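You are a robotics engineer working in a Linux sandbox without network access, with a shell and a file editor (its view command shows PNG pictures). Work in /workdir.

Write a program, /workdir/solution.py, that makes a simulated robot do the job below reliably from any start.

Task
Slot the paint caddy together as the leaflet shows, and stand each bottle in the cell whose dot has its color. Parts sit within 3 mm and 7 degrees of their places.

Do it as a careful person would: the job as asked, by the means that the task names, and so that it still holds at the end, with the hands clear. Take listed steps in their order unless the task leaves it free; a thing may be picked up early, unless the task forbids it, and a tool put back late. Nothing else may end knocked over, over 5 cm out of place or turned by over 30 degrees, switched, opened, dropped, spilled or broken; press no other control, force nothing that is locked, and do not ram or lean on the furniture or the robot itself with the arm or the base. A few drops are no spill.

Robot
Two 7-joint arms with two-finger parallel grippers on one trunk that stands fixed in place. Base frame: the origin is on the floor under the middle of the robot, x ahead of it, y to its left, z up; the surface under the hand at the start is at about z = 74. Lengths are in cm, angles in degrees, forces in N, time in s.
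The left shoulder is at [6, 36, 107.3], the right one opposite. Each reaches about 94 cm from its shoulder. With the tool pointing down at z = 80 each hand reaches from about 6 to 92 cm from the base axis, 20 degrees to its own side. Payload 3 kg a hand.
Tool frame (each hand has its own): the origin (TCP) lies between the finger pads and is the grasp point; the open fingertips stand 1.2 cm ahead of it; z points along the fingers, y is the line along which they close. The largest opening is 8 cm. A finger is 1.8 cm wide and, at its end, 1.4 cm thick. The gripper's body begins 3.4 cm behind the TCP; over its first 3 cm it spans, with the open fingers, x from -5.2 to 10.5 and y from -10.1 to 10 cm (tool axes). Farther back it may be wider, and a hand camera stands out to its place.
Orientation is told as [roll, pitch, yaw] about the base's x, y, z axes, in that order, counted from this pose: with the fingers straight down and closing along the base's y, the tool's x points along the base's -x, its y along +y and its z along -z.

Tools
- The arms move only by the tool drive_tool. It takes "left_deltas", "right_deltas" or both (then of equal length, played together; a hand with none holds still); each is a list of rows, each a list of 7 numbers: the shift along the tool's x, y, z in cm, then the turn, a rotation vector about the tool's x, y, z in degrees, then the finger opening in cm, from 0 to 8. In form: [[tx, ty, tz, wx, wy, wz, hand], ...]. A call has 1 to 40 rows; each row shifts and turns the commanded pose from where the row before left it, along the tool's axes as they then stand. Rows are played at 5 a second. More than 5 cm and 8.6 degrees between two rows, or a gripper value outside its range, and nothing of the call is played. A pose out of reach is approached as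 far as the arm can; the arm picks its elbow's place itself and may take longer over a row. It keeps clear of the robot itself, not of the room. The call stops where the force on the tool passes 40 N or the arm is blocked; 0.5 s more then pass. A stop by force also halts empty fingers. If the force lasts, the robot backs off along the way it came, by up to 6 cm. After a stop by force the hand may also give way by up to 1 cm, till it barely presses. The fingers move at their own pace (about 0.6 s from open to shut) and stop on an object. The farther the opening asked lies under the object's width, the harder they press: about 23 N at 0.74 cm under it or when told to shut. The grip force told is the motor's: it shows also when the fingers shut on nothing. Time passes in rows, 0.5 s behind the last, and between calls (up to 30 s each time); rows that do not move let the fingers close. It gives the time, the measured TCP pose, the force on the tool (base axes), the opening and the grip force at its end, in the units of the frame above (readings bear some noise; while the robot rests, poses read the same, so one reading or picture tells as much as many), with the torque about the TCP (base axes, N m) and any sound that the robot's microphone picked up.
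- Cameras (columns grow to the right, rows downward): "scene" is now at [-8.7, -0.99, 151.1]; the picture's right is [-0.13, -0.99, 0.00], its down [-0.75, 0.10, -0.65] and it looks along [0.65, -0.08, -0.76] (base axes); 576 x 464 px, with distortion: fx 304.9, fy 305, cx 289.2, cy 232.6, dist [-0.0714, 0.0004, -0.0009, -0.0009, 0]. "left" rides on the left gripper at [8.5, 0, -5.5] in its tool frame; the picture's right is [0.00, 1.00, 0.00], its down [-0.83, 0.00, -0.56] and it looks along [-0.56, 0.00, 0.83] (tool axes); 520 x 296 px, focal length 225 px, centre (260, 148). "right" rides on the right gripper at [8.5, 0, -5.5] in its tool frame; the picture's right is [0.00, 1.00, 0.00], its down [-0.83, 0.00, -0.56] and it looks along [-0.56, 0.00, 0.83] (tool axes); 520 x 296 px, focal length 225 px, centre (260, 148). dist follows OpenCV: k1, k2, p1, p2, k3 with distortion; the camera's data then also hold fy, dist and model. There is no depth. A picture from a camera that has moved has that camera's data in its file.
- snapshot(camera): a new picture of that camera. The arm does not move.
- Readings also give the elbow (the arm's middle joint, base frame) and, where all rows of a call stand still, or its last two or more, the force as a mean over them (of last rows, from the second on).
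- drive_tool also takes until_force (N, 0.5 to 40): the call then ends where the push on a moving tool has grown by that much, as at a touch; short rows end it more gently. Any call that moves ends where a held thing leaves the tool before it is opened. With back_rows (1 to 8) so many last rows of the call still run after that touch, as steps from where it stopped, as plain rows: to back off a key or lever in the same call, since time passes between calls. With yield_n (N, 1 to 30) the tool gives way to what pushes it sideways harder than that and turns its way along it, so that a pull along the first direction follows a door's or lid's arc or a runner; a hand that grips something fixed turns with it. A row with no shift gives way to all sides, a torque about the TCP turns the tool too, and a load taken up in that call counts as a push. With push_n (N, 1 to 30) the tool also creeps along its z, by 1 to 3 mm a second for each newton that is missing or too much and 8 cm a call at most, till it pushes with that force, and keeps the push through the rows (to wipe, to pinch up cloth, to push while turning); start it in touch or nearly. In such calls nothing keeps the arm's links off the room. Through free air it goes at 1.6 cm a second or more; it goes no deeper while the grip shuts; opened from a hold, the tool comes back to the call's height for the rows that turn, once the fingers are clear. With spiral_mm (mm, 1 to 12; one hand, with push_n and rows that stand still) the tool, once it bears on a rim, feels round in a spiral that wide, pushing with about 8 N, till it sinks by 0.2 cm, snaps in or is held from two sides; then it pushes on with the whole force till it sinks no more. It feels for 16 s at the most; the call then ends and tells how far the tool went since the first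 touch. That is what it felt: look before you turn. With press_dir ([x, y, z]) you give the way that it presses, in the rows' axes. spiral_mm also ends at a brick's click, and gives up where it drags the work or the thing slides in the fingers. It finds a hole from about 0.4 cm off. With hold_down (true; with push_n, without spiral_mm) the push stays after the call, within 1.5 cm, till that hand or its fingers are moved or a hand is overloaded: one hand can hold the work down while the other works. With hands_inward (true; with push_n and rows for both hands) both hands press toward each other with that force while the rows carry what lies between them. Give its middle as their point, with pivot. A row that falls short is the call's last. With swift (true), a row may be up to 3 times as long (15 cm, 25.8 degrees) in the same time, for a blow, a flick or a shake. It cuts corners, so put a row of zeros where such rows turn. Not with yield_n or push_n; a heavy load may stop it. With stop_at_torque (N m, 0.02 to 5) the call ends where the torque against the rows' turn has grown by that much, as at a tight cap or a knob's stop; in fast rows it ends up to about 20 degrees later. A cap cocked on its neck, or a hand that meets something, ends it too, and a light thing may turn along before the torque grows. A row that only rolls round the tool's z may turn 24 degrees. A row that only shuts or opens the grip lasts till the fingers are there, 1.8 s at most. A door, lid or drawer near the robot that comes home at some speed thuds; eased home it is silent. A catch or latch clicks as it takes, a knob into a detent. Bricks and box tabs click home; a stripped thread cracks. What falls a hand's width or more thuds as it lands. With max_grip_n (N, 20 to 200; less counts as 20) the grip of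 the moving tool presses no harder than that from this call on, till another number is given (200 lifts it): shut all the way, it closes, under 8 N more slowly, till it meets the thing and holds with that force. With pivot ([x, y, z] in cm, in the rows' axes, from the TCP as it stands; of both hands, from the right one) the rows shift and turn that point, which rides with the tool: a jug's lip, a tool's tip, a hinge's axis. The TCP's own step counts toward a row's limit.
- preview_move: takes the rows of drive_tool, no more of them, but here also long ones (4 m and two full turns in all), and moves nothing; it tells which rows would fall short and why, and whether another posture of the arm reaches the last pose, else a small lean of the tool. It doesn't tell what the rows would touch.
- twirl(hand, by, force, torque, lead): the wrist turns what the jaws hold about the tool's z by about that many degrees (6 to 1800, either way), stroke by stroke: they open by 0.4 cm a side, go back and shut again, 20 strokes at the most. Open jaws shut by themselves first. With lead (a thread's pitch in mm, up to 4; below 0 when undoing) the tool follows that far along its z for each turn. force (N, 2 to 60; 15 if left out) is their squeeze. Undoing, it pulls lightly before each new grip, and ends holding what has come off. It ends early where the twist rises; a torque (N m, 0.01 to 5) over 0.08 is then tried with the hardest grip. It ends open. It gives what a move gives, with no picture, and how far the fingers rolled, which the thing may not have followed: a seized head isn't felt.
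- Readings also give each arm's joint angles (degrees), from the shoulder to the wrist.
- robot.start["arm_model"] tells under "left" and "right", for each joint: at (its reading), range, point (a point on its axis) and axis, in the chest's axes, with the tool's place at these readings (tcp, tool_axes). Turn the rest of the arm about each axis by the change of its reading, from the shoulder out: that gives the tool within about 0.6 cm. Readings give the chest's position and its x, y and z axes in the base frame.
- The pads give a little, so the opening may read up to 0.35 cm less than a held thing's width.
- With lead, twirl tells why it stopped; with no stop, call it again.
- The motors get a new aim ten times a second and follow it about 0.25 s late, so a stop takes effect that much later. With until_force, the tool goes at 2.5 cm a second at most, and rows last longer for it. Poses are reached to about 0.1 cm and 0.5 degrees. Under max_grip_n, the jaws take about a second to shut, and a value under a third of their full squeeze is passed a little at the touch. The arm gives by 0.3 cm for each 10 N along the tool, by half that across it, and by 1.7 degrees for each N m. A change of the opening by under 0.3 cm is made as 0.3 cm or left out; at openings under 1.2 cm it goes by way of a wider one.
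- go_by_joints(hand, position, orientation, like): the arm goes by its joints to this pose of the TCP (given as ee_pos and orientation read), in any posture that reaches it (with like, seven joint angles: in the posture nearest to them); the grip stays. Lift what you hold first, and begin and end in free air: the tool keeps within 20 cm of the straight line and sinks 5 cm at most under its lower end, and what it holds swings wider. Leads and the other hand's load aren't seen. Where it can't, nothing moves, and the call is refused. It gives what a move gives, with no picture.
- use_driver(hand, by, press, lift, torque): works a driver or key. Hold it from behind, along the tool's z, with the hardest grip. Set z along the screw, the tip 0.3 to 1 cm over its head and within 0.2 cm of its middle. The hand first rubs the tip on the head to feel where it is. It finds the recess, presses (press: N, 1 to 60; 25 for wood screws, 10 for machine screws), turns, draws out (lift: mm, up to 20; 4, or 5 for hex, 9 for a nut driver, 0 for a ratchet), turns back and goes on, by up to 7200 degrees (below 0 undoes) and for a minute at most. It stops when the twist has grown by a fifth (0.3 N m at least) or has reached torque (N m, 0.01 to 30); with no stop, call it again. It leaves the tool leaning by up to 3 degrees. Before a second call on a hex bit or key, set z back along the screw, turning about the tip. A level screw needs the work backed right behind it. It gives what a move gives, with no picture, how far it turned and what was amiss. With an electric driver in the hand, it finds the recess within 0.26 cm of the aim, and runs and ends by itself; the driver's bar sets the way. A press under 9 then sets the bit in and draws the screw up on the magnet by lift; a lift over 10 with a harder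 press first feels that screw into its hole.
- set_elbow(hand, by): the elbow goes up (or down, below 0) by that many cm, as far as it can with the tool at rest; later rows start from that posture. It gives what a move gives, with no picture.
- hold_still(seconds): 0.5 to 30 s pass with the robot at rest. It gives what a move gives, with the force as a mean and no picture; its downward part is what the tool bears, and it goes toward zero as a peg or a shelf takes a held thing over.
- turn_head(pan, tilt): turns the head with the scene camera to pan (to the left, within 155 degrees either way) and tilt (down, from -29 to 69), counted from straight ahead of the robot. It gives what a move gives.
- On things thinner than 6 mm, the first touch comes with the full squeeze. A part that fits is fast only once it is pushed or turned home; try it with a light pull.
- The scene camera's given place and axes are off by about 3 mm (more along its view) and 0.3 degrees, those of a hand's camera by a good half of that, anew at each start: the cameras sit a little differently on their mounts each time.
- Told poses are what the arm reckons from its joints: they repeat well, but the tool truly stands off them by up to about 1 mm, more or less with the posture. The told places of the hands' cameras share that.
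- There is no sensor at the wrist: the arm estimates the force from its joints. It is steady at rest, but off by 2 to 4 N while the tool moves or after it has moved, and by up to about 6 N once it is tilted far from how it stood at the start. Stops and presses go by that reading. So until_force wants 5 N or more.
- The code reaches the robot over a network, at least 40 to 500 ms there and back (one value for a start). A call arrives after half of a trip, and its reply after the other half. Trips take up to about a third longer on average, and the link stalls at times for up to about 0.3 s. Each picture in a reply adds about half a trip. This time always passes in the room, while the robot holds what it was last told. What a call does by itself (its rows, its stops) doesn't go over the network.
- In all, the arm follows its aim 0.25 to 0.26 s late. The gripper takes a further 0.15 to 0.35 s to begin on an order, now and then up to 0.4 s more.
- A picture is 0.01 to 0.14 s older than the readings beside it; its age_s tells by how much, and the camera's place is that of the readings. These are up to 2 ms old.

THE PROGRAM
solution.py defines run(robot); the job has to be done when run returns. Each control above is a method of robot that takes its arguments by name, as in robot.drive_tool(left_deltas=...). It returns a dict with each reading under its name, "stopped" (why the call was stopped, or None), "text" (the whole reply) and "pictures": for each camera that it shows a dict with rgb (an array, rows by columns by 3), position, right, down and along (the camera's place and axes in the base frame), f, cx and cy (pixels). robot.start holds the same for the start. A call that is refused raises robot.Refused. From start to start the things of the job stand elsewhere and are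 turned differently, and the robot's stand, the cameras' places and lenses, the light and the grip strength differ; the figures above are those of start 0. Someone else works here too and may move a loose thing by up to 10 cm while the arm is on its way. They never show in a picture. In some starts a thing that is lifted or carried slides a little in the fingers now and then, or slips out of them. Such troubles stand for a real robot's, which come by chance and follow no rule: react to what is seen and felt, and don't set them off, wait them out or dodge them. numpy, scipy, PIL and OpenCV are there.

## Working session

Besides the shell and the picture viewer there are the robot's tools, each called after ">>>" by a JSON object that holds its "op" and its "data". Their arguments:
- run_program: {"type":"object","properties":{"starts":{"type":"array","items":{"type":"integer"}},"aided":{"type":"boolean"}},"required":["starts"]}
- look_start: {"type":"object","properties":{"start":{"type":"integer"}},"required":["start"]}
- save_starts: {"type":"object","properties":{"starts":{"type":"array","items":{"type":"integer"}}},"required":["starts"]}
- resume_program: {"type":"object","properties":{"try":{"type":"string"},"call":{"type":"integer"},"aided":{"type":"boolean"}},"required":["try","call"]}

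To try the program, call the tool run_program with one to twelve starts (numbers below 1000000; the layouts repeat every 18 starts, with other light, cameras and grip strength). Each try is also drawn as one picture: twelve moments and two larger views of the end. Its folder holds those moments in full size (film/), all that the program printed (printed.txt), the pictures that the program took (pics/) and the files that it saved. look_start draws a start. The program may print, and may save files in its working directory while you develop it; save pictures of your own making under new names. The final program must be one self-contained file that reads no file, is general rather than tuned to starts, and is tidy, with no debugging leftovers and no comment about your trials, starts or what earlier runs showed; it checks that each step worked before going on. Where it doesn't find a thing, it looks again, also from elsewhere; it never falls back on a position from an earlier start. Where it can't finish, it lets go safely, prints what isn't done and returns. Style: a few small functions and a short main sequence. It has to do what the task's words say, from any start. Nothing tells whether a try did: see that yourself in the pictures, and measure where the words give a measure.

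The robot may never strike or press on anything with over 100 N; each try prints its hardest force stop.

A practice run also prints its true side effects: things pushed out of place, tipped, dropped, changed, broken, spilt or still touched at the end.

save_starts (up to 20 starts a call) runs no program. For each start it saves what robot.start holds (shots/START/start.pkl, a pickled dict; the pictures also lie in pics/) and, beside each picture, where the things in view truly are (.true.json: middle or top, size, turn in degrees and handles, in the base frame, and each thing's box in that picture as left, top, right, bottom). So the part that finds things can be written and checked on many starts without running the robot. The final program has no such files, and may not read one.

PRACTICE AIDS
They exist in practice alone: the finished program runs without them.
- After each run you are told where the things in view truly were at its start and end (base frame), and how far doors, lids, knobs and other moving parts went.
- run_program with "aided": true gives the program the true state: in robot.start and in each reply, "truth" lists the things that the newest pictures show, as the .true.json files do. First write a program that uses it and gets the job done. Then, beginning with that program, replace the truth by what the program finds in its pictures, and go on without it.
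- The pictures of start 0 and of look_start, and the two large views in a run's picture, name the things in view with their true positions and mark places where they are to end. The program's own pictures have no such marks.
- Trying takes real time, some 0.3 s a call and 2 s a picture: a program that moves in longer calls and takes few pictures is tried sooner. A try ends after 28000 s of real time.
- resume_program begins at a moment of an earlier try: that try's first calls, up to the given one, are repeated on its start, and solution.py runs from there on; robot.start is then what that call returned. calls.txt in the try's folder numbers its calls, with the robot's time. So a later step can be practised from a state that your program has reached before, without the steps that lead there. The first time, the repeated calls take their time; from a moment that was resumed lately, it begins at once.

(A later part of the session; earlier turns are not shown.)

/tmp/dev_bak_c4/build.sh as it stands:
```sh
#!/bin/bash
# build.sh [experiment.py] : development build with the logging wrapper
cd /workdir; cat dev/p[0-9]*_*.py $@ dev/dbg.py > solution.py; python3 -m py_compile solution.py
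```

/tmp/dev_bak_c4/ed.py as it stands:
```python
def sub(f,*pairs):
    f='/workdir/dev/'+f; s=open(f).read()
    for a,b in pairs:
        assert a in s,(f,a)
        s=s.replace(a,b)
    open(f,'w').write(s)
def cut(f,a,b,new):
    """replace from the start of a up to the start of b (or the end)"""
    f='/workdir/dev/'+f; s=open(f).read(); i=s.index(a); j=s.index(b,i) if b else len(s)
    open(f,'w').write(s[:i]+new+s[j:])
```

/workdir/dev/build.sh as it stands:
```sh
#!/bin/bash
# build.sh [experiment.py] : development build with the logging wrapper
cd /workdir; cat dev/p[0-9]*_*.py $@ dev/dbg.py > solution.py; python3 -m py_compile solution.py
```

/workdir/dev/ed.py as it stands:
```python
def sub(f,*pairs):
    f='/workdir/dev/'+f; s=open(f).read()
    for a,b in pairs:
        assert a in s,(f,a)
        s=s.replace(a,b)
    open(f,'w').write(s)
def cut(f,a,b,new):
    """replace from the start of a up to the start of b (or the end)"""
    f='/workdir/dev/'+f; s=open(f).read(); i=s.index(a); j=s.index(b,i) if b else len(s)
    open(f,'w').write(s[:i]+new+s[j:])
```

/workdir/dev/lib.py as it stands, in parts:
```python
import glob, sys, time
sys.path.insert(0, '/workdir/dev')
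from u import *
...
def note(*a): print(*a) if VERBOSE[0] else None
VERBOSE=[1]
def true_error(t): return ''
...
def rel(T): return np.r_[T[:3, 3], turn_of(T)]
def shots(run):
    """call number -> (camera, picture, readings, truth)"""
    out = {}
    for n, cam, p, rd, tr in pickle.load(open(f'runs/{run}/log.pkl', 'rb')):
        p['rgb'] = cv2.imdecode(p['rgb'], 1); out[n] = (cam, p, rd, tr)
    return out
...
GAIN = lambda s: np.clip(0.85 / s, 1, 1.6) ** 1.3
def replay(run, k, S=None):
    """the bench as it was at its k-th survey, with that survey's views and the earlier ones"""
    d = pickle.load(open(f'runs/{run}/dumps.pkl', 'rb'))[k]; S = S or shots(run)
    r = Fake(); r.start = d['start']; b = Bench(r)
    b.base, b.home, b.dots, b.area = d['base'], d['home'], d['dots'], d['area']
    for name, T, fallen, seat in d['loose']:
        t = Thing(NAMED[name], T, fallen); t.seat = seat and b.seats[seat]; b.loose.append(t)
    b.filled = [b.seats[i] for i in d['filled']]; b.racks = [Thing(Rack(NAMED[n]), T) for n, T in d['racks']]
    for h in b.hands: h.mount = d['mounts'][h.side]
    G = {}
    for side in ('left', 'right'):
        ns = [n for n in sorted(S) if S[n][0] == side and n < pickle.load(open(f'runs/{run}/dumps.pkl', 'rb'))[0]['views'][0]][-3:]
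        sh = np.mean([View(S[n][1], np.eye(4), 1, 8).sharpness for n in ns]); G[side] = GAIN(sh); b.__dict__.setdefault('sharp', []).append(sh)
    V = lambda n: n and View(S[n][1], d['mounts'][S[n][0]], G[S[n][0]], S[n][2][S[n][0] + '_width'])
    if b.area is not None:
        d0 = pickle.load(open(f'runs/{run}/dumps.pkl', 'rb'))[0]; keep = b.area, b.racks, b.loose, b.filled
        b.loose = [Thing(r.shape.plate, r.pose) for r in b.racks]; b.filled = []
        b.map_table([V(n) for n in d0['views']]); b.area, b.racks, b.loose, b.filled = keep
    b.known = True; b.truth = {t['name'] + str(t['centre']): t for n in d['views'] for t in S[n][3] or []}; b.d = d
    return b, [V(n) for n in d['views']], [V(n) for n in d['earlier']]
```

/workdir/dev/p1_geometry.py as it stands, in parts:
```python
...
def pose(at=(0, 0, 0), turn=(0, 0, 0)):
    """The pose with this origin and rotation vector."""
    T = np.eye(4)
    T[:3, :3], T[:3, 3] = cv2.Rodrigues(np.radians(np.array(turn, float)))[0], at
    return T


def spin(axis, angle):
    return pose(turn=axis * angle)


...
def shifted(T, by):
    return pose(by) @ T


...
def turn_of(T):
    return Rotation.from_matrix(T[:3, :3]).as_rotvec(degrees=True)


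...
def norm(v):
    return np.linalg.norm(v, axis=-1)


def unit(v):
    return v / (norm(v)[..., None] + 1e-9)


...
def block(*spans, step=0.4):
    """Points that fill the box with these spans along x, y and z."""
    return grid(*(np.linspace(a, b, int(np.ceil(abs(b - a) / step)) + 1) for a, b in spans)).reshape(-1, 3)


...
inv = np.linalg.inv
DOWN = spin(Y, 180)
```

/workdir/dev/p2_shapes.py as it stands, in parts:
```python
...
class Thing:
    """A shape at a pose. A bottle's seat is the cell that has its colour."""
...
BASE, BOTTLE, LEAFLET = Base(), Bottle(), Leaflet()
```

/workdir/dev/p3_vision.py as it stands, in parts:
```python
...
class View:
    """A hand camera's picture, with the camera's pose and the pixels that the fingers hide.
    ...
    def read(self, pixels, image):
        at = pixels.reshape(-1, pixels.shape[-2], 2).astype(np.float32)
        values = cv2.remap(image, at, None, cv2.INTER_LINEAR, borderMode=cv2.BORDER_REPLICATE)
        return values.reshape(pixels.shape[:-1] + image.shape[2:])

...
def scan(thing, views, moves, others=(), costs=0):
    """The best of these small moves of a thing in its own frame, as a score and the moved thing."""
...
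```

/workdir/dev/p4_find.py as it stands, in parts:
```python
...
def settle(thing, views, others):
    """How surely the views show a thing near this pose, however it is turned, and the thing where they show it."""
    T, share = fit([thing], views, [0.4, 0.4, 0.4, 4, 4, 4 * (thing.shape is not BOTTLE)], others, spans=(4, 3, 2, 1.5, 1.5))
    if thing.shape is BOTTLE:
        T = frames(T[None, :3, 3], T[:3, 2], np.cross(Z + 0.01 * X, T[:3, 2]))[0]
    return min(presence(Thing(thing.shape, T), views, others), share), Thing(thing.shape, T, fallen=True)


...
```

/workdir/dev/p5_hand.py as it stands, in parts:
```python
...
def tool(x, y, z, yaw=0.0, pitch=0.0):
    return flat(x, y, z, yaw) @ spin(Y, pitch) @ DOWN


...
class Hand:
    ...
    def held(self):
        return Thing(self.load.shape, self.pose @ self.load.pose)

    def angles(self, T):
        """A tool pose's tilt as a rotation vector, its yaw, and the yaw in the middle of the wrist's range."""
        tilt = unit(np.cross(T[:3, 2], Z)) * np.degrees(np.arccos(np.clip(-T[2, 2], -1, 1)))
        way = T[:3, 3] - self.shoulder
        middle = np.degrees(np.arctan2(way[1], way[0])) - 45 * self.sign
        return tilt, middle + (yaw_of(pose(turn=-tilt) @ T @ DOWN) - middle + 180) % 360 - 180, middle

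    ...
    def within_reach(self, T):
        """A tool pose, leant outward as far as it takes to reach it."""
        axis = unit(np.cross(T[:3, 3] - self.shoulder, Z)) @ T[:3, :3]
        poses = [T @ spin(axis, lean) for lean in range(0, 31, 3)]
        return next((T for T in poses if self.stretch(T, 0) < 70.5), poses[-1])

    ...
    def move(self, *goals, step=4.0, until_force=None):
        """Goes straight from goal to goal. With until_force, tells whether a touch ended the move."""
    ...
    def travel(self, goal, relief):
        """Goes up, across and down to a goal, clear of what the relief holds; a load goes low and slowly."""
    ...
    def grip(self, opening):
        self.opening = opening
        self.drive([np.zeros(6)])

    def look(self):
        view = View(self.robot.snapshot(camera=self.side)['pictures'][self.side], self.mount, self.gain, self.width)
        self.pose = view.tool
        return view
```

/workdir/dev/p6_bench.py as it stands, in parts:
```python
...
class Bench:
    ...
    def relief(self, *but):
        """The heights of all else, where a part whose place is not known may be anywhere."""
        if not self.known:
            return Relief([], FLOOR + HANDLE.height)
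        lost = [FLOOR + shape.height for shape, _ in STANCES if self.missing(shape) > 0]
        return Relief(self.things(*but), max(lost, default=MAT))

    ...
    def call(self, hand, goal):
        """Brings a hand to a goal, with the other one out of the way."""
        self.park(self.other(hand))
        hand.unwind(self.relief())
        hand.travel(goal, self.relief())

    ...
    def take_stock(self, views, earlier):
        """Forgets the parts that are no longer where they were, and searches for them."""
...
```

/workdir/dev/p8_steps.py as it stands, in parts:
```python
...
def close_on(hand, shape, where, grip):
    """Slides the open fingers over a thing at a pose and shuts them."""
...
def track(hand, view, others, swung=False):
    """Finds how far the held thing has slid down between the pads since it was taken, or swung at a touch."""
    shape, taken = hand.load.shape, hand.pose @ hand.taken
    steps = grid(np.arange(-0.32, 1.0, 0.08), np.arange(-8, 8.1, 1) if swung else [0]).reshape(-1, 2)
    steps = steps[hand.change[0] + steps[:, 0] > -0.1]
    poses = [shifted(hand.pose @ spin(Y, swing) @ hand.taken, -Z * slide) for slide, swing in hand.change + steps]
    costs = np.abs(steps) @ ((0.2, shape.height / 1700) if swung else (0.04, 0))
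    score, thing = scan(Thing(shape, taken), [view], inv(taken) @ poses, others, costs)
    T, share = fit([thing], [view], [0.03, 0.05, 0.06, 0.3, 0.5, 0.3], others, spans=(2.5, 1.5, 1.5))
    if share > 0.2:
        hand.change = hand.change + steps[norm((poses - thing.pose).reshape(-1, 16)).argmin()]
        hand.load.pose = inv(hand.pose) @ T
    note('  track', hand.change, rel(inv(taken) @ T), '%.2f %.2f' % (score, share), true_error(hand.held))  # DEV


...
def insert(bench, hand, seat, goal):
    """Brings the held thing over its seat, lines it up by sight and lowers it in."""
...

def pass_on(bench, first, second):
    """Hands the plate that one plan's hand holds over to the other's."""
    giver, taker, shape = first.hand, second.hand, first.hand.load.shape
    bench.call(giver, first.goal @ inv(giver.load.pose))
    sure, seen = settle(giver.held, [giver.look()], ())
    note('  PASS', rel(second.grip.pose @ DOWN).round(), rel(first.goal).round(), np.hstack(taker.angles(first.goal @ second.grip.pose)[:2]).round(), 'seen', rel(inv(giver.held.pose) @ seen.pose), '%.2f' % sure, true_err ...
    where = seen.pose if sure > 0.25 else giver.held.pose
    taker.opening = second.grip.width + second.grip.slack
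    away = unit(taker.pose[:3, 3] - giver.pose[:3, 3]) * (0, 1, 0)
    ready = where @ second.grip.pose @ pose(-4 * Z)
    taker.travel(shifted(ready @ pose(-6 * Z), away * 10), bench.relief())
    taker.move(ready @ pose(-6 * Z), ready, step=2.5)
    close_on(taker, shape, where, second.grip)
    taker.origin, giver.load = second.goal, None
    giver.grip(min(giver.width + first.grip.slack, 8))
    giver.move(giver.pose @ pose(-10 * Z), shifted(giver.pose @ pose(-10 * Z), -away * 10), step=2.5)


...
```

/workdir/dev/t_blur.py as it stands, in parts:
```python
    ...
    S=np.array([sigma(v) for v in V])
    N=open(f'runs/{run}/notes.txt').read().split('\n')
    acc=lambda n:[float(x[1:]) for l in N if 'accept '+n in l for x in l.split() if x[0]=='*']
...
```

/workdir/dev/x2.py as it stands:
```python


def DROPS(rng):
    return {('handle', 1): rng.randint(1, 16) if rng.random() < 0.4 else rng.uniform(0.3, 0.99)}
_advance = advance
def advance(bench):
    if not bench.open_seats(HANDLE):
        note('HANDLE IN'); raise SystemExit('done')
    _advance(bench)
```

View /workdir/v/a.png

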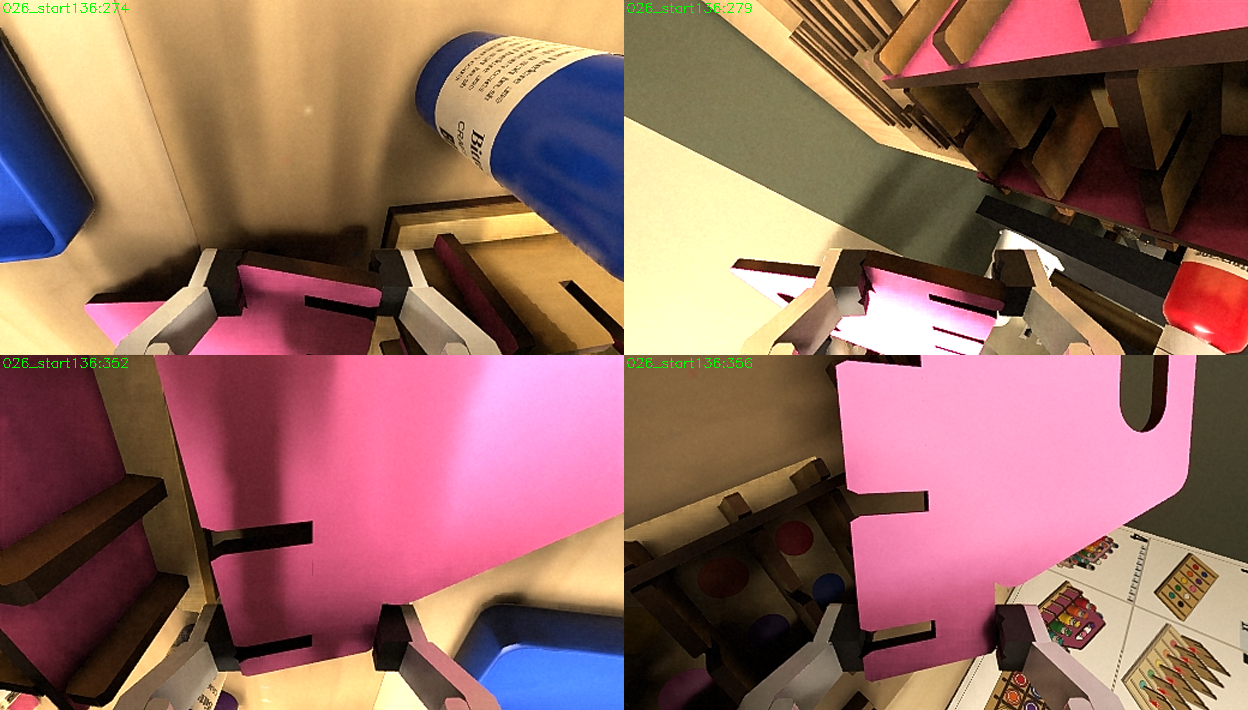

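```bash
cd /workdir; python3 - <<'E'
import sys; sys.path.insert(0,'dev')
from ed import *
cut('p8_steps.py','def pass_on(bench, first, second):','    close_on(taker','''def track_sag(hand, views):
    """Finds how a plate that is held by its edges has turned between the pads."""
    turns = np.array([pose(turn=turn) for turn in block((-14, 14), (-7, 7), (0, 0), step=0.7)])
    found = [settle(hand.held, views, ())]
    for swing in range(-39, 40, 13):
        load = spin(Y, swing) @ hand.load.pose
        found.append(settle(scan(Thing(hand.load.shape, hand.pose @ load), views, inv(load) @ turns @ load)[1], views, ()))
    sure, seen = max(found, key=cost_of)
    note('  sag', rel(inv(hand.pose) @ seen.pose @ inv(hand.load.pose)), ' '.join('%.2f' % f[0] for f in found), true_error(seen))  # DEV
    if sure > 0.3:
        hand.load.pose = inv(hand.pose) @ seen.pose


def pass_on(bench, first, second):
    """Hands the plate that one plan's hand holds over to the other's."""
    giver, taker, shape = first.hand, second.hand, first.hand.load.shape
    giver.move(giver.within_reach(shifted(giver.pose, Z * 4)), step=1)
    track_sag(giver, [giver.look()])
    bench.call(giver, first.goal @ inv(giver.load.pose))
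    view = giver.look()
    track_sag(giver, [view])
    note('  PASS', rel(second.grip.pose @ DOWN).round(), rel(first.goal).round(), np.hstack(taker.angles(first.goal @ second.grip.pose)[:2]).round())  # DEV
    taker.opening = second.grip.width + second.grip.slack
    away = unit(taker.pose[:3, 3] - giver.pose[:3, 3]) * (0, 1, 0)
    back = second.grip.pose @ pose(-10 * Z)
    taker.travel(shifted(giver.held.pose @ back, away * 10), bench.relief())
    taker.move(giver.held.pose @ back, step=2.5)
    track_sag(giver, [view, taker.look()])
    where = giver.held.pose
    taker.move(where @ back, where @ back @ pose(6 * Z), step=2.5)
''')
sub('p8_steps.py',("np.arange(-0.32, 1.0, 0.08)","np.arange(-0.32, 1.6, 0.08)"))
E
cat > dev/t_sag.py <<'E'
import sys,re; sys.path.insert(0,'/workdir/dev')
from lib import *
import lib
for run in sys.argv[1:]:
    L=open(f'runs/{run}/notes.txt').read().split('\n'); S=None
    for i,l in enumerate(L):
        if 'PASS' in l:
            n=int(l[1:].split()[0]); g=int([x for x in L[:i] if '  grip [' in x][-1][1:].split()[0]); S=S or shots(run)
            D=pickle.load(open(f'runs/{run}/dumps.pkl','rb')); k=max(i for i,d in enumerate(D) if d['n']<n)
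            VERBOSE[0]=0; b,V,E=replay(run,k,S); b.take_stock(V,E); VERBOSE[0]=1
            side=S[n][0]; h=b.hands[side=='right']; mk=lambda n: View(S[n][1],h.mount,GAIN(b.sharp[side=='right']),S[n][2][side+'_width'])
            v0,v1=mk(g),mk(n); th=min((t for t in b.loose if t.fallen and t.shape is not BOTTLE),key=lambda t:norm(t.middle-v0.tool[:3,3]))
            h.load=Thing(th.shape,inv(v0.tool)@th.pose); h.pose=v1.tool
            tr=[t for t in S[n][3] or [] if th.shape.name in t['name']]
            lib.true_error=lambda t: min(((t.middle-x['centre']).round(2) for x in tr),key=norm,default='')
            print(run,n,th.shape.name,lib.true_error(h.held)); t=time.time(); track_sag(h,[v1]); print('   %.1fs'%(time.time()-t))
E
python3 dev/t_sag.py 026_start136 026_start133 025_start122 025_start124 025_start125 026_start135 026_start128
```

```text
026_start136 279 handle [ 0.32 -2.18  2.22]
  sag [-0.   -0.16  0.19 -3.12 13.58 -0.56] 0.13 0.07 0.06 0.20 0.32 0.65 0.46 0.27 [0.04 0.01 0.01]
   0.2s
026_start136 356 handle [-0.09 -3.87  4.6 ]
  sag [  0.03   0.09   0.14   5.43 -27.52  -1.76] 0.16 0.37 0.52 0.27 0.26 0.07 0.10 0.18 [ 0.03 -0.05 -0.01]
   0.2s
026_start136 419 handle [-0.33 -0.1   0.52]
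  sag [-0.12 -0.11  0.19  5.65  6.37  1.04] 0.14 0.12 0.20 0.23 0.23 0.23 0.14 0.00 [-0.3   0.2   1.08]
   0.2s
026_start133 465 handle [ 0.09 -0.35  0.25]
  sag [-0.12 -0.04 -0.21 -1.93 -3.91  1.38] 0.42 0.32 0.42 0.58 0.56 0.24 0.18 0.15 [ 0.08 -0.51  0.26]
   0.2s
025_start122 268 handle [0.17 0.05 0.01]
  sag [ 0.21  0.   -0.17 -0.33  0.83 -0.37] 0.66 0.13 0.20 0.43 0.66 0.35 0.24 0.21 [0.12 0.17 0.35]
   0.2s
025_start124 292 handle [0.1  0.24 0.1 ]
  sag [ 0.19 -0.12 -0.12  0.2  -0.62  0.22] 0.66 0.16 0.25 0.67 0.65 0.28 0.27 0.25 [-0.01  0.14  0.26]
   0.2s
025_start125 285 handle [ 0.06 -0.07  0.03]
  sag [ 0.13  0.12 -0.1   0.44 -0.15 -0.16] 0.52 0.04 0.02 0.10 0.52 0.33 0.47 0.28 [-0.07  0.06  0.01]
   0.2s
026_start135 300 side [ 0.12 -0.62  0.5 ]
  sag [ 0.03  0.04  0.06  0.14 -3.79 -0.31] 0.70 0.15 0.24 0.70 0.70 0.14 0.06 0.04 [ 0.01 -0.18  0.04]
   0.2s
026_start128 200 divider [-0.1  -0.02  0.16]
  sag [ 0.12  0.03  0.03 -0.79 -0.15  1.47] 0.61 0.20 0.31 0.50 0.61 0.26 0.25 0.24 [-0.04  0.04  0.05]
   0.1s
```

```bash
cd /workdir; python3 - <<'E'
import sys; sys.path.insert(0,'dev')
from ed import *
sub('p8_steps.py',("giver.move(giver.within_reach(shifted(giver.pose, Z * 4)), step=1)","giver.move(shifted(giver.pose, Z * 4), step=1)"),
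("sure, seen = max(found, key=cost_of)","sure, seen = max(found, key=lambda result: result[0] - norm(turn_of(inv(hand.held.pose) @ result[1].pose)) / 300)"))
E
sed -i 's/rng.randint(1, 16) if rng.random() < 0.4 else rng.uniform(0.3, 0.99)/rng.randint(9, 12)/' dev/x2.py; bash dev/build.sh dev/x2.py
```

```text
(no output)
```

>>> {"op": "run_program", "data": {"starts": [137,138,139,140,141,142,143,144,145,147], "aided": true}}

```text
start 137: the program ran to its end; ended at 1006 s after 468 calls; force stops 0; side effects: none; picture: runs/027_start137/film.png
truly, at the start (base frame, cm): short caddy divider middle [61.7, 23.5, 77.7], turned 0.0 degrees; short caddy divider middle [76.7, 23.5, 77.7], turned 0.0 degrees; short caddy divider middle [61.7, 28.0, 77.7], turned 0.0 degrees; short caddy divider middle [76.7, 28.0, 77.7], turned 0.0 degrees; short caddy divider middle [61.7, 32.5, 77.7], turned 0.0 degrees; short caddy divider middle [76.7, 32.5, 77.7], turned 0.0 degrees; long caddy side middle [69.9, 37.0, 77.3], turned 0.0 degrees; long caddy side middle [69.9, 41.5, 77.3], turned 0.0 degrees; caddy handle panel middle [82.4, 2.0, 82.2], turned -90.0 degrees; sealed red acrylic bottle middle [57.3, 6.6, 79.9], turned 101.0 degrees; sealed orange acrylic bottle middle [59.4, -14.0, 79.9], turned -86.0 degrees; sealed yellow acrylic bottle middle [79.1, -42.4, 75.7], turned 177.0 degrees; sealed green acrylic bottle middle [65.2, -33.6, 79.9], turned 9.0 degrees; sealed teal acrylic bottle middle [57.8, -21.4, 79.9], turned 142.0 degrees; sealed blue acrylic bottle middle [92.1, -24.8, 75.7], turned 92.0 degrees; sealed purple acrylic bottle middle [57.6, -3.7, 79.9], turned 115.0 degrees
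truly, at the end (base frame, cm): short caddy divider middle [69.6, 0.2, 78.3], turned 0.0 degrees; short caddy divider middle [69.6, -4.2, 78.3], turned 0.0 degrees; short caddy divider middle [69.5, 9.0, 78.3], turned -180.0 degrees; short caddy divider middle [69.5, 4.6, 78.3], turned -180.0 degrees; short caddy divider middle [69.5, 13.4, 78.3], turned -180.0 degrees; long caddy side middle [73.9, 6.8, 78.7], turned -90.0 degrees; long caddy side middle [65.1, 6.8, 78.7], turned -90.0 degrees; caddy handle panel middle [69.6, 6.8, 83.6], turned -90.0 degrees; sealed red acrylic bottle middle [57.3, 6.6, 79.9], turned 101.0 degrees; sealed orange acrylic bottle middle [59.4, -14.0, 79.9], turned -86.0 degrees; sealed yellow acrylic bottle middle [79.1, -42.4, 75.7], turned 177.0 degrees; sealed green acrylic bottle middle [65.2, -33.6, 79.9], turned 9.0 degrees; sealed teal acrylic bottle middle [57.8, -21.4, 79.9], turned 142.0 degrees; sealed blue acrylic bottle middle [92.1, -24.8, 75.7], turned 92.0 degrees; sealed purple acrylic bottle middle [77.5, -24.9, 79.9], turned 84.0 degrees; sealed pink acrylic bottle middle [66.4, -27.1, 79.9], turned -27.0 degrees

start 138: the program ran to its end; ended at 1018 s after 410 calls; force stops 0; side effects: none; picture: runs/027_start138/film.png
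truly, at the start (base frame, cm): short caddy divider middle [56.7, 23.5, 77.7], turned 0.0 degrees; short caddy divider middle [71.7, 23.5, 77.7], turned 0.0 degrees; short caddy divider middle [56.7, 28.0, 77.7], turned 0.0 degrees; short caddy divider middle [71.7, 28.0, 77.7], turned 0.0 degrees; short caddy divider middle [56.7, 32.5, 77.7], turned 0.0 degrees; short caddy divider middle [71.7, 32.5, 77.7], turned 0.0 degrees; long caddy side middle [64.9, 37.0, 77.3], turned 0.0 degrees; long caddy side middle [64.9, 41.5, 77.3], turned 0.0 degrees; caddy handle panel middle [77.4, 2.0, 82.2], turned -90.0 degrees; sealed red acrylic bottle middle [51.3, 12.8, 79.9], turned 120.0 degrees; sealed orange acrylic bottle middle [52.7, -12.3, 79.9], turned 8.0 degrees; sealed yellow acrylic bottle middle [60.0, -28.0, 79.9], turned -33.0 degrees; sealed green acrylic bottle middle [52.7, -31.8, 79.9], turned 97.0 degrees; sealed teal acrylic bottle middle [68.9, -27.9, 79.9], turned 90.0 degrees; sealed blue acrylic bottle middle [86.4, -22.0, 75.7], turned 90.0 degrees; sealed purple acrylic bottle middle [74.6, -15.2, 79.9], turned -164.0 degrees
truly, at the end (base frame, cm): short caddy divider middle [64.5, -1.6, 78.3], turned 0.0 degrees; short caddy divider middle [64.4, -6.0, 78.3], turned 0.0 degrees; short caddy divider middle [64.5, 7.2, 78.3], turned 0.0 degrees; short caddy divider middle [64.5, 2.8, 78.3], turned 0.0 degrees; short caddy divider middle [64.5, 11.6, 78.3], turned 0.0 degrees; short caddy divider middle [64.5, 16.0, 78.3], turned -180.0 degrees; long caddy side middle [68.9, 5.0, 78.7], turned -90.0 degrees; long caddy side middle [60.1, 5.0, 78.7], turned -90.0 degrees; caddy handle panel middle [64.5, 5.0, 83.6], turned -90.0 degrees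; sealed orange acrylic bottle middle [52.7, -12.3, 79.9], turned 8.0 degrees; sealed yellow acrylic bottle middle [60.0, -28.0, 79.9], turned -33.0 degrees; sealed green acrylic bottle middle [52.7, -31.8, 79.9], turned 97.0 degrees; sealed teal acrylic bottle middle [68.9, -27.9, 79.9], turned 90.0 degrees; sealed blue acrylic bottle middle [86.4, -22.0, 75.7], turned 90.0 degrees; sealed purple acrylic bottle middle [56.6, -20.9, 79.9], turned -163.0 degrees; sealed pink acrylic bottle middle [51.3, -2.3, 79.9], turned -95.0 degrees

start 139: the program ran to its end; ended at 1446 s after 592 calls; force stops 0; side effects: none; picture: runs/027_start139/film.png
truly, at the start (base frame, cm): short caddy divider middle [51.7, 23.5, 77.7], turned 0.0 degrees; short caddy divider middle [66.7, 23.5, 77.7], turned 0.0 degrees; short caddy divider middle [51.7, 28.0, 77.7], turned 0.0 degrees; short caddy divider middle [66.7, 28.0, 77.7], turned 0.0 degrees; short caddy divider middle [51.7, 32.5, 77.7], turned 0.0 degrees; short caddy divider middle [66.7, 32.5, 77.7], turned 0.0 degrees; long caddy side middle [59.9, 37.0, 77.3], turned 0.0 degrees; long caddy side middle [59.9, 41.5, 77.3], turned 0.0 degrees; caddy handle panel middle [72.4, 2.0, 82.2], turned -90.0 degrees; sealed red acrylic bottle middle [49.0, -4.0, 79.9], turned 89.0 degrees; sealed orange acrylic bottle middle [51.0, -19.3, 79.9], turned -6.0 degrees; sealed yellow acrylic bottle middle [68.9, -34.0, 79.9], turned -135.0 degrees; sealed green acrylic bottle middle [47.0, -30.1, 79.9], turned -151.0 degrees; sealed teal acrylic bottle middle [82.8, -26.8, 75.7], turned 88.0 degrees; sealed blue acrylic bottle middle [43.5, -10.1, 79.9], turned -84.0 degrees; sealed purple acrylic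 bottle middle [64.8, -27.8, 79.9], turned -41.0 degrees
truly, at the end (base frame, cm): short caddy divider middle [59.6, -1.6, 78.3], turned -180.0 degrees; short caddy divider middle [59.6, -6.0, 78.3], turned -180.0 degrees; short caddy divider middle [59.5, 7.2, 78.3], turned 0.0 degrees; short caddy divider middle [59.6, 2.8, 78.3], turned 0.0 degrees; short caddy divider middle [59.5, 16.0, 78.3], turned 0.0 degrees; short caddy divider middle [59.5, 11.6, 78.3], turned 0.0 degrees; long caddy side middle [64.0, 5.1, 78.7], turned 90.0 degrees; long caddy side middle [55.1, 5.0, 78.7], turned -90.0 degrees; caddy handle panel middle [59.6, 5.0, 83.6], turned -90.0 degrees; sealed red acrylic bottle middle [49.0, -4.0, 79.9], turned 89.0 degrees; sealed orange acrylic bottle middle [51.0, -19.3, 79.9], turned -6.0 degrees; sealed yellow acrylic bottle middle [68.9, -34.0, 79.9], turned -135.0 degrees; sealed green acrylic bottle middle [47.0, -30.1, 79.9], turned -151.0 degrees; sealed teal acrylic bottle middle [82.8, -26.8, 75.7], turned 88.0 degrees; sealed blue acrylic bottle middle [43.5, -10.1, 79.9], turned -84.0 degrees; sealed purple acrylic bottle middle [64.8, -27.8, 79.9], turned -41.0 degrees

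start 140: the program ran to its end; ended at 936 s after 445 calls; force stops 0; side effects: none; picture: runs/027_start140/film.png
truly, at the start (base frame, cm): short caddy divider middle [51.7, 28.5, 77.7], turned 0.0 degrees; short caddy divider middle [66.7, 28.5, 77.7], turned 0.0 degrees; short caddy divider middle [51.7, 33.0, 77.7], turned 0.0 degrees; short caddy divider middle [66.7, 33.0, 77.7], turned 0.0 degrees; short caddy divider middle [51.7, 37.5, 77.7], turned 0.0 degrees; short caddy divider middle [66.7, 37.5, 77.7], turned 0.0 degrees; long caddy side middle [59.9, 42.0, 77.3], turned 0.0 degrees; long caddy side middle [59.9, 46.5, 77.3], turned 0.0 degrees; caddy handle panel middle [72.4, 7.0, 82.2], turned -90.0 degrees; sealed red acrylic bottle middle [44.4, -2.9, 79.9], turned 168.0 degrees; sealed orange acrylic bottle middle [49.4, -9.0, 79.9], turned -86.0 degrees; sealed yellow acrylic bottle middle [62.2, -26.2, 79.9], turned 160.0 degrees; sealed green acrylic bottle middle [51.3, -24.1, 79.9], turned 178.0 degrees; sealed teal acrylic bottle middle [62.8, -17.3, 79.9], turned 72.0 degrees; sealed blue acrylic bottle middle [72.2, -10.9, 79.9], turned -17.0 degrees; sealed purple acrylic bottle middle [43.5, 6.0, 79.9], turned 117.0 degrees
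truly, at the end (base frame, cm): short caddy divider middle [59.3, 3.4, 78.3], turned 0.0 degrees; short caddy divider middle [59.3, -1.0, 78.3], turned 0.0 degrees; short caddy divider middle [59.3, 12.2, 78.3], turned 0.0 degrees; short caddy divider middle [59.3, 7.8, 78.3], turned 0.0 degrees; short caddy divider middle [59.3, 21.0, 78.3], turned 0.0 degrees; short caddy divider middle [59.3, 16.6, 78.3], turned 0.0 degrees; long caddy side middle [63.7, 10.1, 78.7], turned 90.0 degrees; long caddy side middle [54.9, 10.0, 78.7], turned -90.0 degrees; caddy handle panel middle [59.3, 10.0, 83.6], turned -90.0 degrees; sealed red acrylic bottle middle [44.4, -2.9, 79.9], turned 168.0 degrees; sealed orange acrylic bottle middle [49.4, -9.0, 79.9], turned -86.0 degrees; sealed yellow acrylic bottle middle [62.2, -26.2, 79.9], turned 160.0 degrees; sealed green acrylic bottle middle [51.3, -24.1, 79.9], turned 178.0 degrees; sealed teal acrylic bottle middle [62.8, -17.3, 79.9], turned 72.0 degrees; sealed blue acrylic bottle middle [72.2, -10.9, 79.9], turned -17.0 degrees; sealed purple acrylic bottle middle [43.5, 6.0, 79.9], turned 117.0 degrees

start 141: the program ran to its end; ended at 914 s after 399 calls; force stops 0; side effects: none; picture: runs/027_start141/film.png
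truly, at the start (base frame, cm): short caddy divider middle [51.7, 18.5, 77.7], turned 0.0 degrees; short caddy divider middle [66.7, 18.5, 77.7], turned 0.0 degrees; short caddy divider middle [51.7, 23.0, 77.7], turned 0.0 degrees; short caddy divider middle [66.7, 23.0, 77.7], turned 0.0 degrees; short caddy divider middle [51.7, 27.5, 77.7], turned 0.0 degrees; short caddy divider middle [66.7, 27.5, 77.7], turned 0.0 degrees; long caddy side middle [59.9, 32.0, 77.3], turned 0.0 degrees; long caddy side middle [59.9, 36.5, 77.3], turned 0.0 degrees; caddy handle panel middle [72.4, -3.0, 82.2], turned -90.0 degrees; sealed red acrylic bottle middle [48.0, 5.1, 79.9], turned -162.0 degrees; sealed orange acrylic bottle middle [49.4, -19.0, 79.9], turned -86.0 degrees; sealed yellow acrylic bottle middle [64.0, -43.8, 79.0], turned 167.0 degrees; sealed green acrylic bottle middle [49.7, -37.6, 79.9], turned 30.0 degrees; sealed teal acrylic bottle middle [47.6, -25.3, 79.9], turned -64.0 degrees; sealed blue acrylic bottle middle [71.1, -19.5, 79.9], turned 76.0 degrees; sealed purple acrylic bottle middle [82.5, -30.9, 75.7], turned -88.0 degrees
truly, at the end (base frame, cm): short caddy divider middle [59.5, -6.7, 78.3], turned -180.0 degrees; short caddy divider middle [59.6, -11.1, 78.3], turned 0.0 degrees; short caddy divider middle [59.5, 2.1, 78.3], turned 0.0 degrees; short caddy divider middle [59.5, -2.3, 78.3], turned 0.0 degrees; short caddy divider middle [59.5, 10.9, 78.3], turned 0.0 degrees; short caddy divider middle [59.5, 6.5, 78.3], turned -180.0 degrees; long caddy side middle [64.0, -0.1, 78.7], turned 90.0 degrees; long caddy side middle [55.2, -0.1, 78.7], turned -90.0 degrees; caddy handle panel middle [59.5, -0.1, 83.6], turned -90.0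 degrees; sealed red acrylic bottle middle [48.0, 5.1, 79.9], turned -162.0 degrees; sealed orange acrylic bottle middle [49.4, -19.0, 79.9], turned -86.0 degrees; sealed yellow acrylic bottle middle [64.0, -43.8, 79.0], turned 167.0 degrees; sealed green acrylic bottle middle [49.7, -37.6, 79.9], turned 30.0 degrees; sealed teal acrylic bottle middle [47.6, -25.3, 79.9], turned -64.0 degrees; sealed blue acrylic bottle middle [71.1, -19.5, 79.9], turned 76.0 degrees; sealed purple acrylic bottle middle [82.5, -30.9, 75.7], turned -88.0 degrees

start 142: the program ran to its end; ended at 763 s after 372 calls; force stops 0; side effects: none; picture: runs/027_start142/film.png
truly, at the start (base frame, cm): short caddy divider middle [46.7, 13.5, 77.7], turned 0.0 degrees; short caddy divider middle [61.7, 13.5, 77.7], turned 0.0 degrees; short caddy divider middle [46.7, 18.0, 77.7], turned 0.0 degrees; short caddy divider middle [61.7, 18.0, 77.7], turned 0.0 degrees; short caddy divider middle [46.7, 22.5, 77.7], turned 0.0 degrees; short caddy divider middle [61.7, 22.5, 77.7], turned 0.0 degrees; long caddy side middle [54.9, 27.0, 77.3], turned 0.0 degrees; long caddy side middle [54.9, 31.5, 77.3], turned 0.0 degrees; caddy handle panel middle [67.4, -8.0, 82.2], turned -90.0 degrees; sealed red acrylic bottle middle [39.4, -31.5, 79.9], turned 99.0 degrees; sealed orange acrylic bottle middle [43.7, -23.1, 79.9], turned -27.0 degrees; sealed yellow acrylic bottle middle [55.5, -40.5, 79.9], turned 180.0 degrees; sealed green acrylic bottle middle [47.1, -42.3, 79.9], turned 40.0 degrees; sealed teal acrylic bottle middle [64.9, -35.7, 79.9], turned 1.0 degrees; sealed blue acrylic bottle middle [65.4, -27.0, 79.9], turned -67.0 degrees; sealed purple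 acrylic bottle middle [40.0, -7.4, 79.9], turned -43.0 degrees
truly, at the end (base frame, cm): short caddy divider middle [54.4, -16.1, 78.3], turned -180.0 degrees; short caddy divider middle [54.3, -11.7, 78.3], turned 0.0 degrees; short caddy divider middle [54.3, -2.9, 78.3], turned -180.0 degrees; short caddy divider middle [54.3, -7.3, 78.3], turned 0.0 degrees; short caddy divider middle [54.3, 1.5, 78.3], turned 0.0 degrees; short caddy divider middle [54.3, 5.9, 78.3], turned 0.0 degrees; long caddy side middle [58.7, -5.1, 78.7], turned -90.0 degrees; long caddy side middle [50.0, -5.1, 78.7], turned 90.0 degrees; caddy handle panel middle [54.3, -5.1, 83.6], turned -90.0 degrees; sealed yellow acrylic bottle middle [55.5, -40.5, 79.9], turned 180.0 degrees; sealed green acrylic bottle middle [47.1, -42.3, 79.9], turned 40.0 degrees; sealed teal acrylic bottle middle [64.9, -35.7, 79.9], turned 1.0 degrees; sealed blue acrylic bottle middle [65.4, -27.0, 79.9], turned -67.0 degrees; sealed purple acrylic bottle middle [40.0, -7.4, 79.9], turned -43.0 degrees; sealed pink acrylic bottle middle [50.5, -34.9, 79.9], turned -60.0 degrees; sealed white acrylic bottle middle [56.5, -31.0, 79.9], turned -52.0 degrees

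start 143: the program ran to its end; ended at 812 s after 403 calls; force stops 0; side effects: none; picture: runs/027_start143/film.png
truly, at the start (base frame, cm): short caddy divider middle [51.7, 23.5, 77.7], turned 0.0 degrees; short caddy divider middle [66.7, 23.5, 77.7], turned 0.0 degrees; short caddy divider middle [51.7, 28.0, 77.7], turned 0.0 degrees; short caddy divider middle [66.7, 28.0, 77.7], turned 0.0 degrees; short caddy divider middle [51.7, 32.5, 77.7], turned 0.0 degrees; short caddy divider middle [66.7, 32.5, 77.7], turned 0.0 degrees; long caddy side middle [59.9, 37.0, 77.3], turned 0.0 degrees; long caddy side middle [59.9, 41.5, 77.3], turned 0.0 degrees; caddy handle panel middle [72.4, 2.0, 82.2], turned -90.0 degrees; sealed red acrylic bottle middle [44.4, -7.0, 79.9], turned 3.0 degrees; sealed orange acrylic bottle middle [47.6, -15.1, 79.9], turned 130.0 degrees; sealed yellow acrylic bottle middle [59.4, -33.8, 79.9], turned -153.0 degrees; sealed green acrylic bottle middle [70.6, -28.7, 79.9], turned -55.0 degrees; sealed teal acrylic bottle middle [69.5, -22.9, 79.9], turned -109.0 degrees; sealed blue acrylic bottle middle [45.5, 3.3, 79.9], turned 51.0 degrees; sealed purple acrylic bottle middle [63.4, -21.2, 79.9], turned -51.0 degrees
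truly, at the end (base frame, cm): short caddy divider middle [59.4, -6.0, 78.3], turned -180.0 degrees; short caddy divider middle [59.4, -1.6, 78.3], turned 0.0 degrees; short caddy divider middle [59.4, 2.8, 78.3], turned 0.0 degrees; short caddy divider middle [59.4, 7.2, 78.3], turned 0.0 degrees; short caddy divider middle [59.4, 11.6, 78.3], turned 0.0 degrees; short caddy divider middle [59.4, 16.0, 78.3], turned 0.0 degrees; long caddy side middle [63.8, 5.0, 78.7], turned 90.0 degrees; long caddy side middle [55.0, 4.9, 78.7], turned -90.0 degrees; caddy handle panel middle [59.4, 5.0, 83.6], turned -90.0 degrees; sealed red acrylic bottle middle [44.4, -7.0, 79.9], turned 3.0 degrees; sealed orange acrylic bottle middle [47.6, -15.1, 79.9], turned 130.0 degrees; sealed yellow acrylic bottle middle [59.4, -33.8, 79.9], turned -153.0 degrees; sealed green acrylic bottle middle [70.6, -28.7, 79.9], turned -55.0 degrees; sealed teal acrylic bottle middle [69.5, -22.9, 79.9], turned -109.0 degrees; sealed blue acrylic bottle middle [45.5, 3.3, 79.9], turned 51.0 degrees; sealed purple acrylic bottle middle [63.4, -21.2, 79.9], turned -51.0 degrees

start 144: the program ran to its end; ended at 554 s after 269 calls; force stops 0; side effects: none; picture: runs/027_start144/film.png
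truly, at the start (base frame, cm): short caddy divider middle [46.7, 18.5, 77.7], turned 0.0 degrees; short caddy divider middle [61.7, 18.5, 77.7], turned 0.0 degrees; short caddy divider middle [46.7, 23.0, 77.7], turned 0.0 degrees; short caddy divider middle [61.7, 23.0, 77.7], turned 0.0 degrees; short caddy divider middle [46.7, 27.5, 77.7], turned 0.0 degrees; short caddy divider middle [61.7, 27.5, 77.7], turned 0.0 degrees; long caddy side middle [54.9, 32.0, 77.3], turned 0.0 degrees; long caddy side middle [54.9, 36.5, 77.3], turned 0.0 degrees; caddy handle panel middle [67.4, -3.0, 82.2], turned -90.0 degrees; sealed orange acrylic bottle middle [44.4, -19.0, 79.9], turned -86.0 degrees; sealed yellow acrylic bottle middle [45.8, -46.2, 79.0], turned -1.0 degrees; sealed green acrylic bottle middle [62.1, -45.3, 79.0], turned -7.0 degrees; sealed blue acrylic bottle middle [77.8, -32.7, 75.7], turned -91.0 degrees; sealed purple acrylic bottle middle [64.3, -32.0, 79.9], turned 13.0 degrees; sealed pink acrylic bottle middle [42.3, -4.6, 79.9], turned 179.0 degrees; sealed white acrylic bottle middle [50.7, -18.0, 79.9], turned -81.0 degrees
truly, at the end (base frame, cm): short caddy divider middle [54.4, -11.0, 78.3], turned -180.0 degrees; short caddy divider middle [54.4, -6.6, 78.3], turned 0.0 degrees; short caddy divider middle [54.4, -2.2, 78.3], turned 0.0 degrees; short caddy divider middle [54.4, 2.2, 78.3], turned 0.0 degrees; short caddy divider middle [54.4, 6.6, 78.3], turned 0.0 degrees; long caddy side middle [58.8, 0.0, 78.7], turned 90.0 degrees; long caddy side middle [50.0, 0.0, 78.7], turned -90.0 degrees; caddy handle panel middle [54.4, 0.0, 83.6], turned -90.0 degrees; sealed red acrylic bottle middle [42.7, -32.4, 79.9], turned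 81.0 degrees; sealed orange acrylic bottle middle [44.4, -19.0, 79.9], turned -86.0 degrees; sealed yellow acrylic bottle middle [45.8, -46.2, 79.0], turned -1.0 degrees; sealed green acrylic bottle middle [62.1, -45.3, 79.0], turned -7.0 degrees; sealed teal acrylic bottle middle [38.3, -39.6, 79.9], turned 95.0 degrees; sealed blue acrylic bottle middle [77.8, -32.7, 75.7], turned -91.0 degrees; sealed purple acrylic bottle middle [64.3, -32.0, 79.9], turned 13.0 degrees; sealed pink acrylic bottle middle [42.3, -4.6, 79.9], turned 179.0 degrees

start 145: the program ran to its end; ended at 1097 s after 543 calls; force stops 0; side effects: none; picture: runs/027_start145/film.png
truly, at the start (base frame, cm): short caddy divider middle [61.7, 13.5, 77.7], turned 0.0 degrees; short caddy divider middle [76.7, 13.5, 77.7], turned 0.0 degrees; short caddy divider middle [61.7, 18.0, 77.7], turned 0.0 degrees; short caddy divider middle [76.7, 18.0, 77.7], turned 0.0 degrees; short caddy divider middle [61.7, 22.5, 77.7], turned 0.0 degrees; short caddy divider middle [76.7, 22.5, 77.7], turned 0.0 degrees; long caddy side middle [69.9, 27.0, 77.3], turned 0.0 degrees; long caddy side middle [69.9, 31.5, 77.3], turned 0.0 degrees; caddy handle panel middle [82.4, -8.0, 82.2], turned -90.0 degrees; sealed red acrylic bottle middle [63.1, -36.4, 79.9], turned -140.0 degrees; sealed orange acrylic bottle middle [59.4, -24.0, 79.9], turned -86.0 degrees; sealed yellow acrylic bottle middle [61.6, -51.6, 75.7], turned -179.0 degrees; sealed green acrylic bottle middle [55.6, -38.8, 79.9], turned -178.0 degrees; sealed teal acrylic bottle middle [53.1, -24.5, 79.9], turned 75.0 degrees; sealed blue acrylic bottle middle [83.8, -32.7, 79.9], turned -166.0 degrees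; sealed purple acrylic bottle middle [84.1, -26.7, 79.9], turned 97.0 degrees
truly, at the end (base frame, cm): short caddy divider middle [69.5, -11.6, 78.3], turned 0.0 degrees; short caddy divider middle [69.5, -16.0, 78.3], turned 0.0 degrees; short caddy divider middle [69.5, -2.8, 78.3], turned 180.0 degrees; short caddy divider middle [69.5, -7.2, 78.3], turned 0.0 degrees; short caddy divider middle [69.5, 6.0, 78.3], turned 0.0 degrees; short caddy divider middle [69.5, 1.6, 78.3], turned 0.0 degrees; long caddy side middle [73.8, -5.0, 78.7], turned -90.0 degrees; long caddy side middle [65.1, -4.9, 78.7], turned -90.0 degrees; caddy handle panel middle [69.5, -4.9, 83.6], turned -90.0 degrees; sealed red acrylic bottle middle [63.1, -36.4, 79.9], turned -140.0 degrees; sealed orange acrylic bottle middle [59.4, -24.0, 79.9], turned -86.0 degrees; sealed yellow acrylic bottle middle [61.6, -51.6, 75.7], turned -179.0 degrees; sealed green acrylic bottle middle [55.6, -38.8, 79.9], turned -178.0 degrees; sealed teal acrylic bottle middle [53.1, -24.5, 79.9], turned 75.0 degrees; sealed blue acrylic bottle middle [83.8, -32.7, 79.9], turned -166.0 degrees; sealed purple acrylic bottle middle [84.1, -26.7, 79.9], turned 97.0 degrees

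start 147: the program ran to its end; ended at 743 s after 328 calls; force stops 0; side effects: none; picture: runs/027_start147/film.png
truly, at the start (base frame, cm): short caddy divider middle [61.7, 8.5, 77.7], turned 0.0 degrees; short caddy divider middle [76.7, 8.5, 77.7], turned 0.0 degrees; short caddy divider middle [61.7, 13.0, 77.7], turned 0.0 degrees; short caddy divider middle [76.7, 13.0, 77.7], turned 0.0 degrees; short caddy divider middle [61.7, 17.5, 77.7], turned 0.0 degrees; short caddy divider middle [76.7, 17.5, 77.7], turned 0.0 degrees; long caddy side middle [69.9, 22.0, 77.3], turned 0.0 degrees; long caddy side middle [69.9, 26.5, 77.3], turned 0.0 degrees; caddy handle panel middle [82.4, -13.0, 82.2], turned -90.0 degrees; sealed red acrylic bottle middle [55.9, -28.8, 79.9], turned -66.0 degrees; sealed orange acrylic bottle middle [58.4, -22.5, 79.9], turned 30.0 degrees; sealed yellow acrylic bottle middle [81.5, -45.6, 79.9], turned -132.0 degrees; sealed green acrylic bottle middle [68.3, -54.0, 79.0], turned -95.0 degrees; sealed teal acrylic bottle middle [80.4, -39.2, 79.9], turned -96.0 degrees; sealed blue acrylic bottle middle [80.9, -30.6, 79.9], turned 52.0 degrees; sealed purple acrylic bottle middle [72.9, -40.3, 79.9], turned 29.0 degrees
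truly, at the end (base frame, cm): short caddy divider middle [69.5, -16.8, 78.3], turned -180.0 degrees; short caddy divider middle [69.5, -21.2, 78.3], turned -180.0 degrees; short caddy divider middle [69.4, -8.0, 78.3], turned 0.0 degrees; short caddy divider middle [69.5, -12.4, 78.3], turned 0.0 degrees; short caddy divider middle [69.4, 0.8, 78.3], turned 0.0 degrees; short caddy divider middle [69.4, -3.6, 78.3], turned 0.0 degrees; long caddy side middle [73.9, -10.1, 78.7], turned -90.0 degrees; long caddy side middle [65.1, -10.2, 78.7], turned -90.0 degrees; caddy handle panel middle [69.4, -10.1, 83.6], turned -90.0 degrees; sealed red acrylic bottle middle [55.9, -28.8, 79.9], turned -66.0 degrees; sealed orange acrylic bottle middle [58.4, -22.5, 79.9], turned 30.0 degrees; sealed yellow acrylic bottle middle [81.5, -45.6, 79.9], turned -132.0 degrees; sealed green acrylic bottle middle [68.3, -54.0, 79.0], turned -95.0 degrees; sealed teal acrylic bottle middle [80.4, -39.2, 79.9], turned -96.0 degrees; sealed blue acrylic bottle middle [80.9, -30.6, 79.9], turned 52.0 degrees; sealed purple acrylic bottle middle [72.9, -40.3, 79.9], turned 29.0 degrees
```

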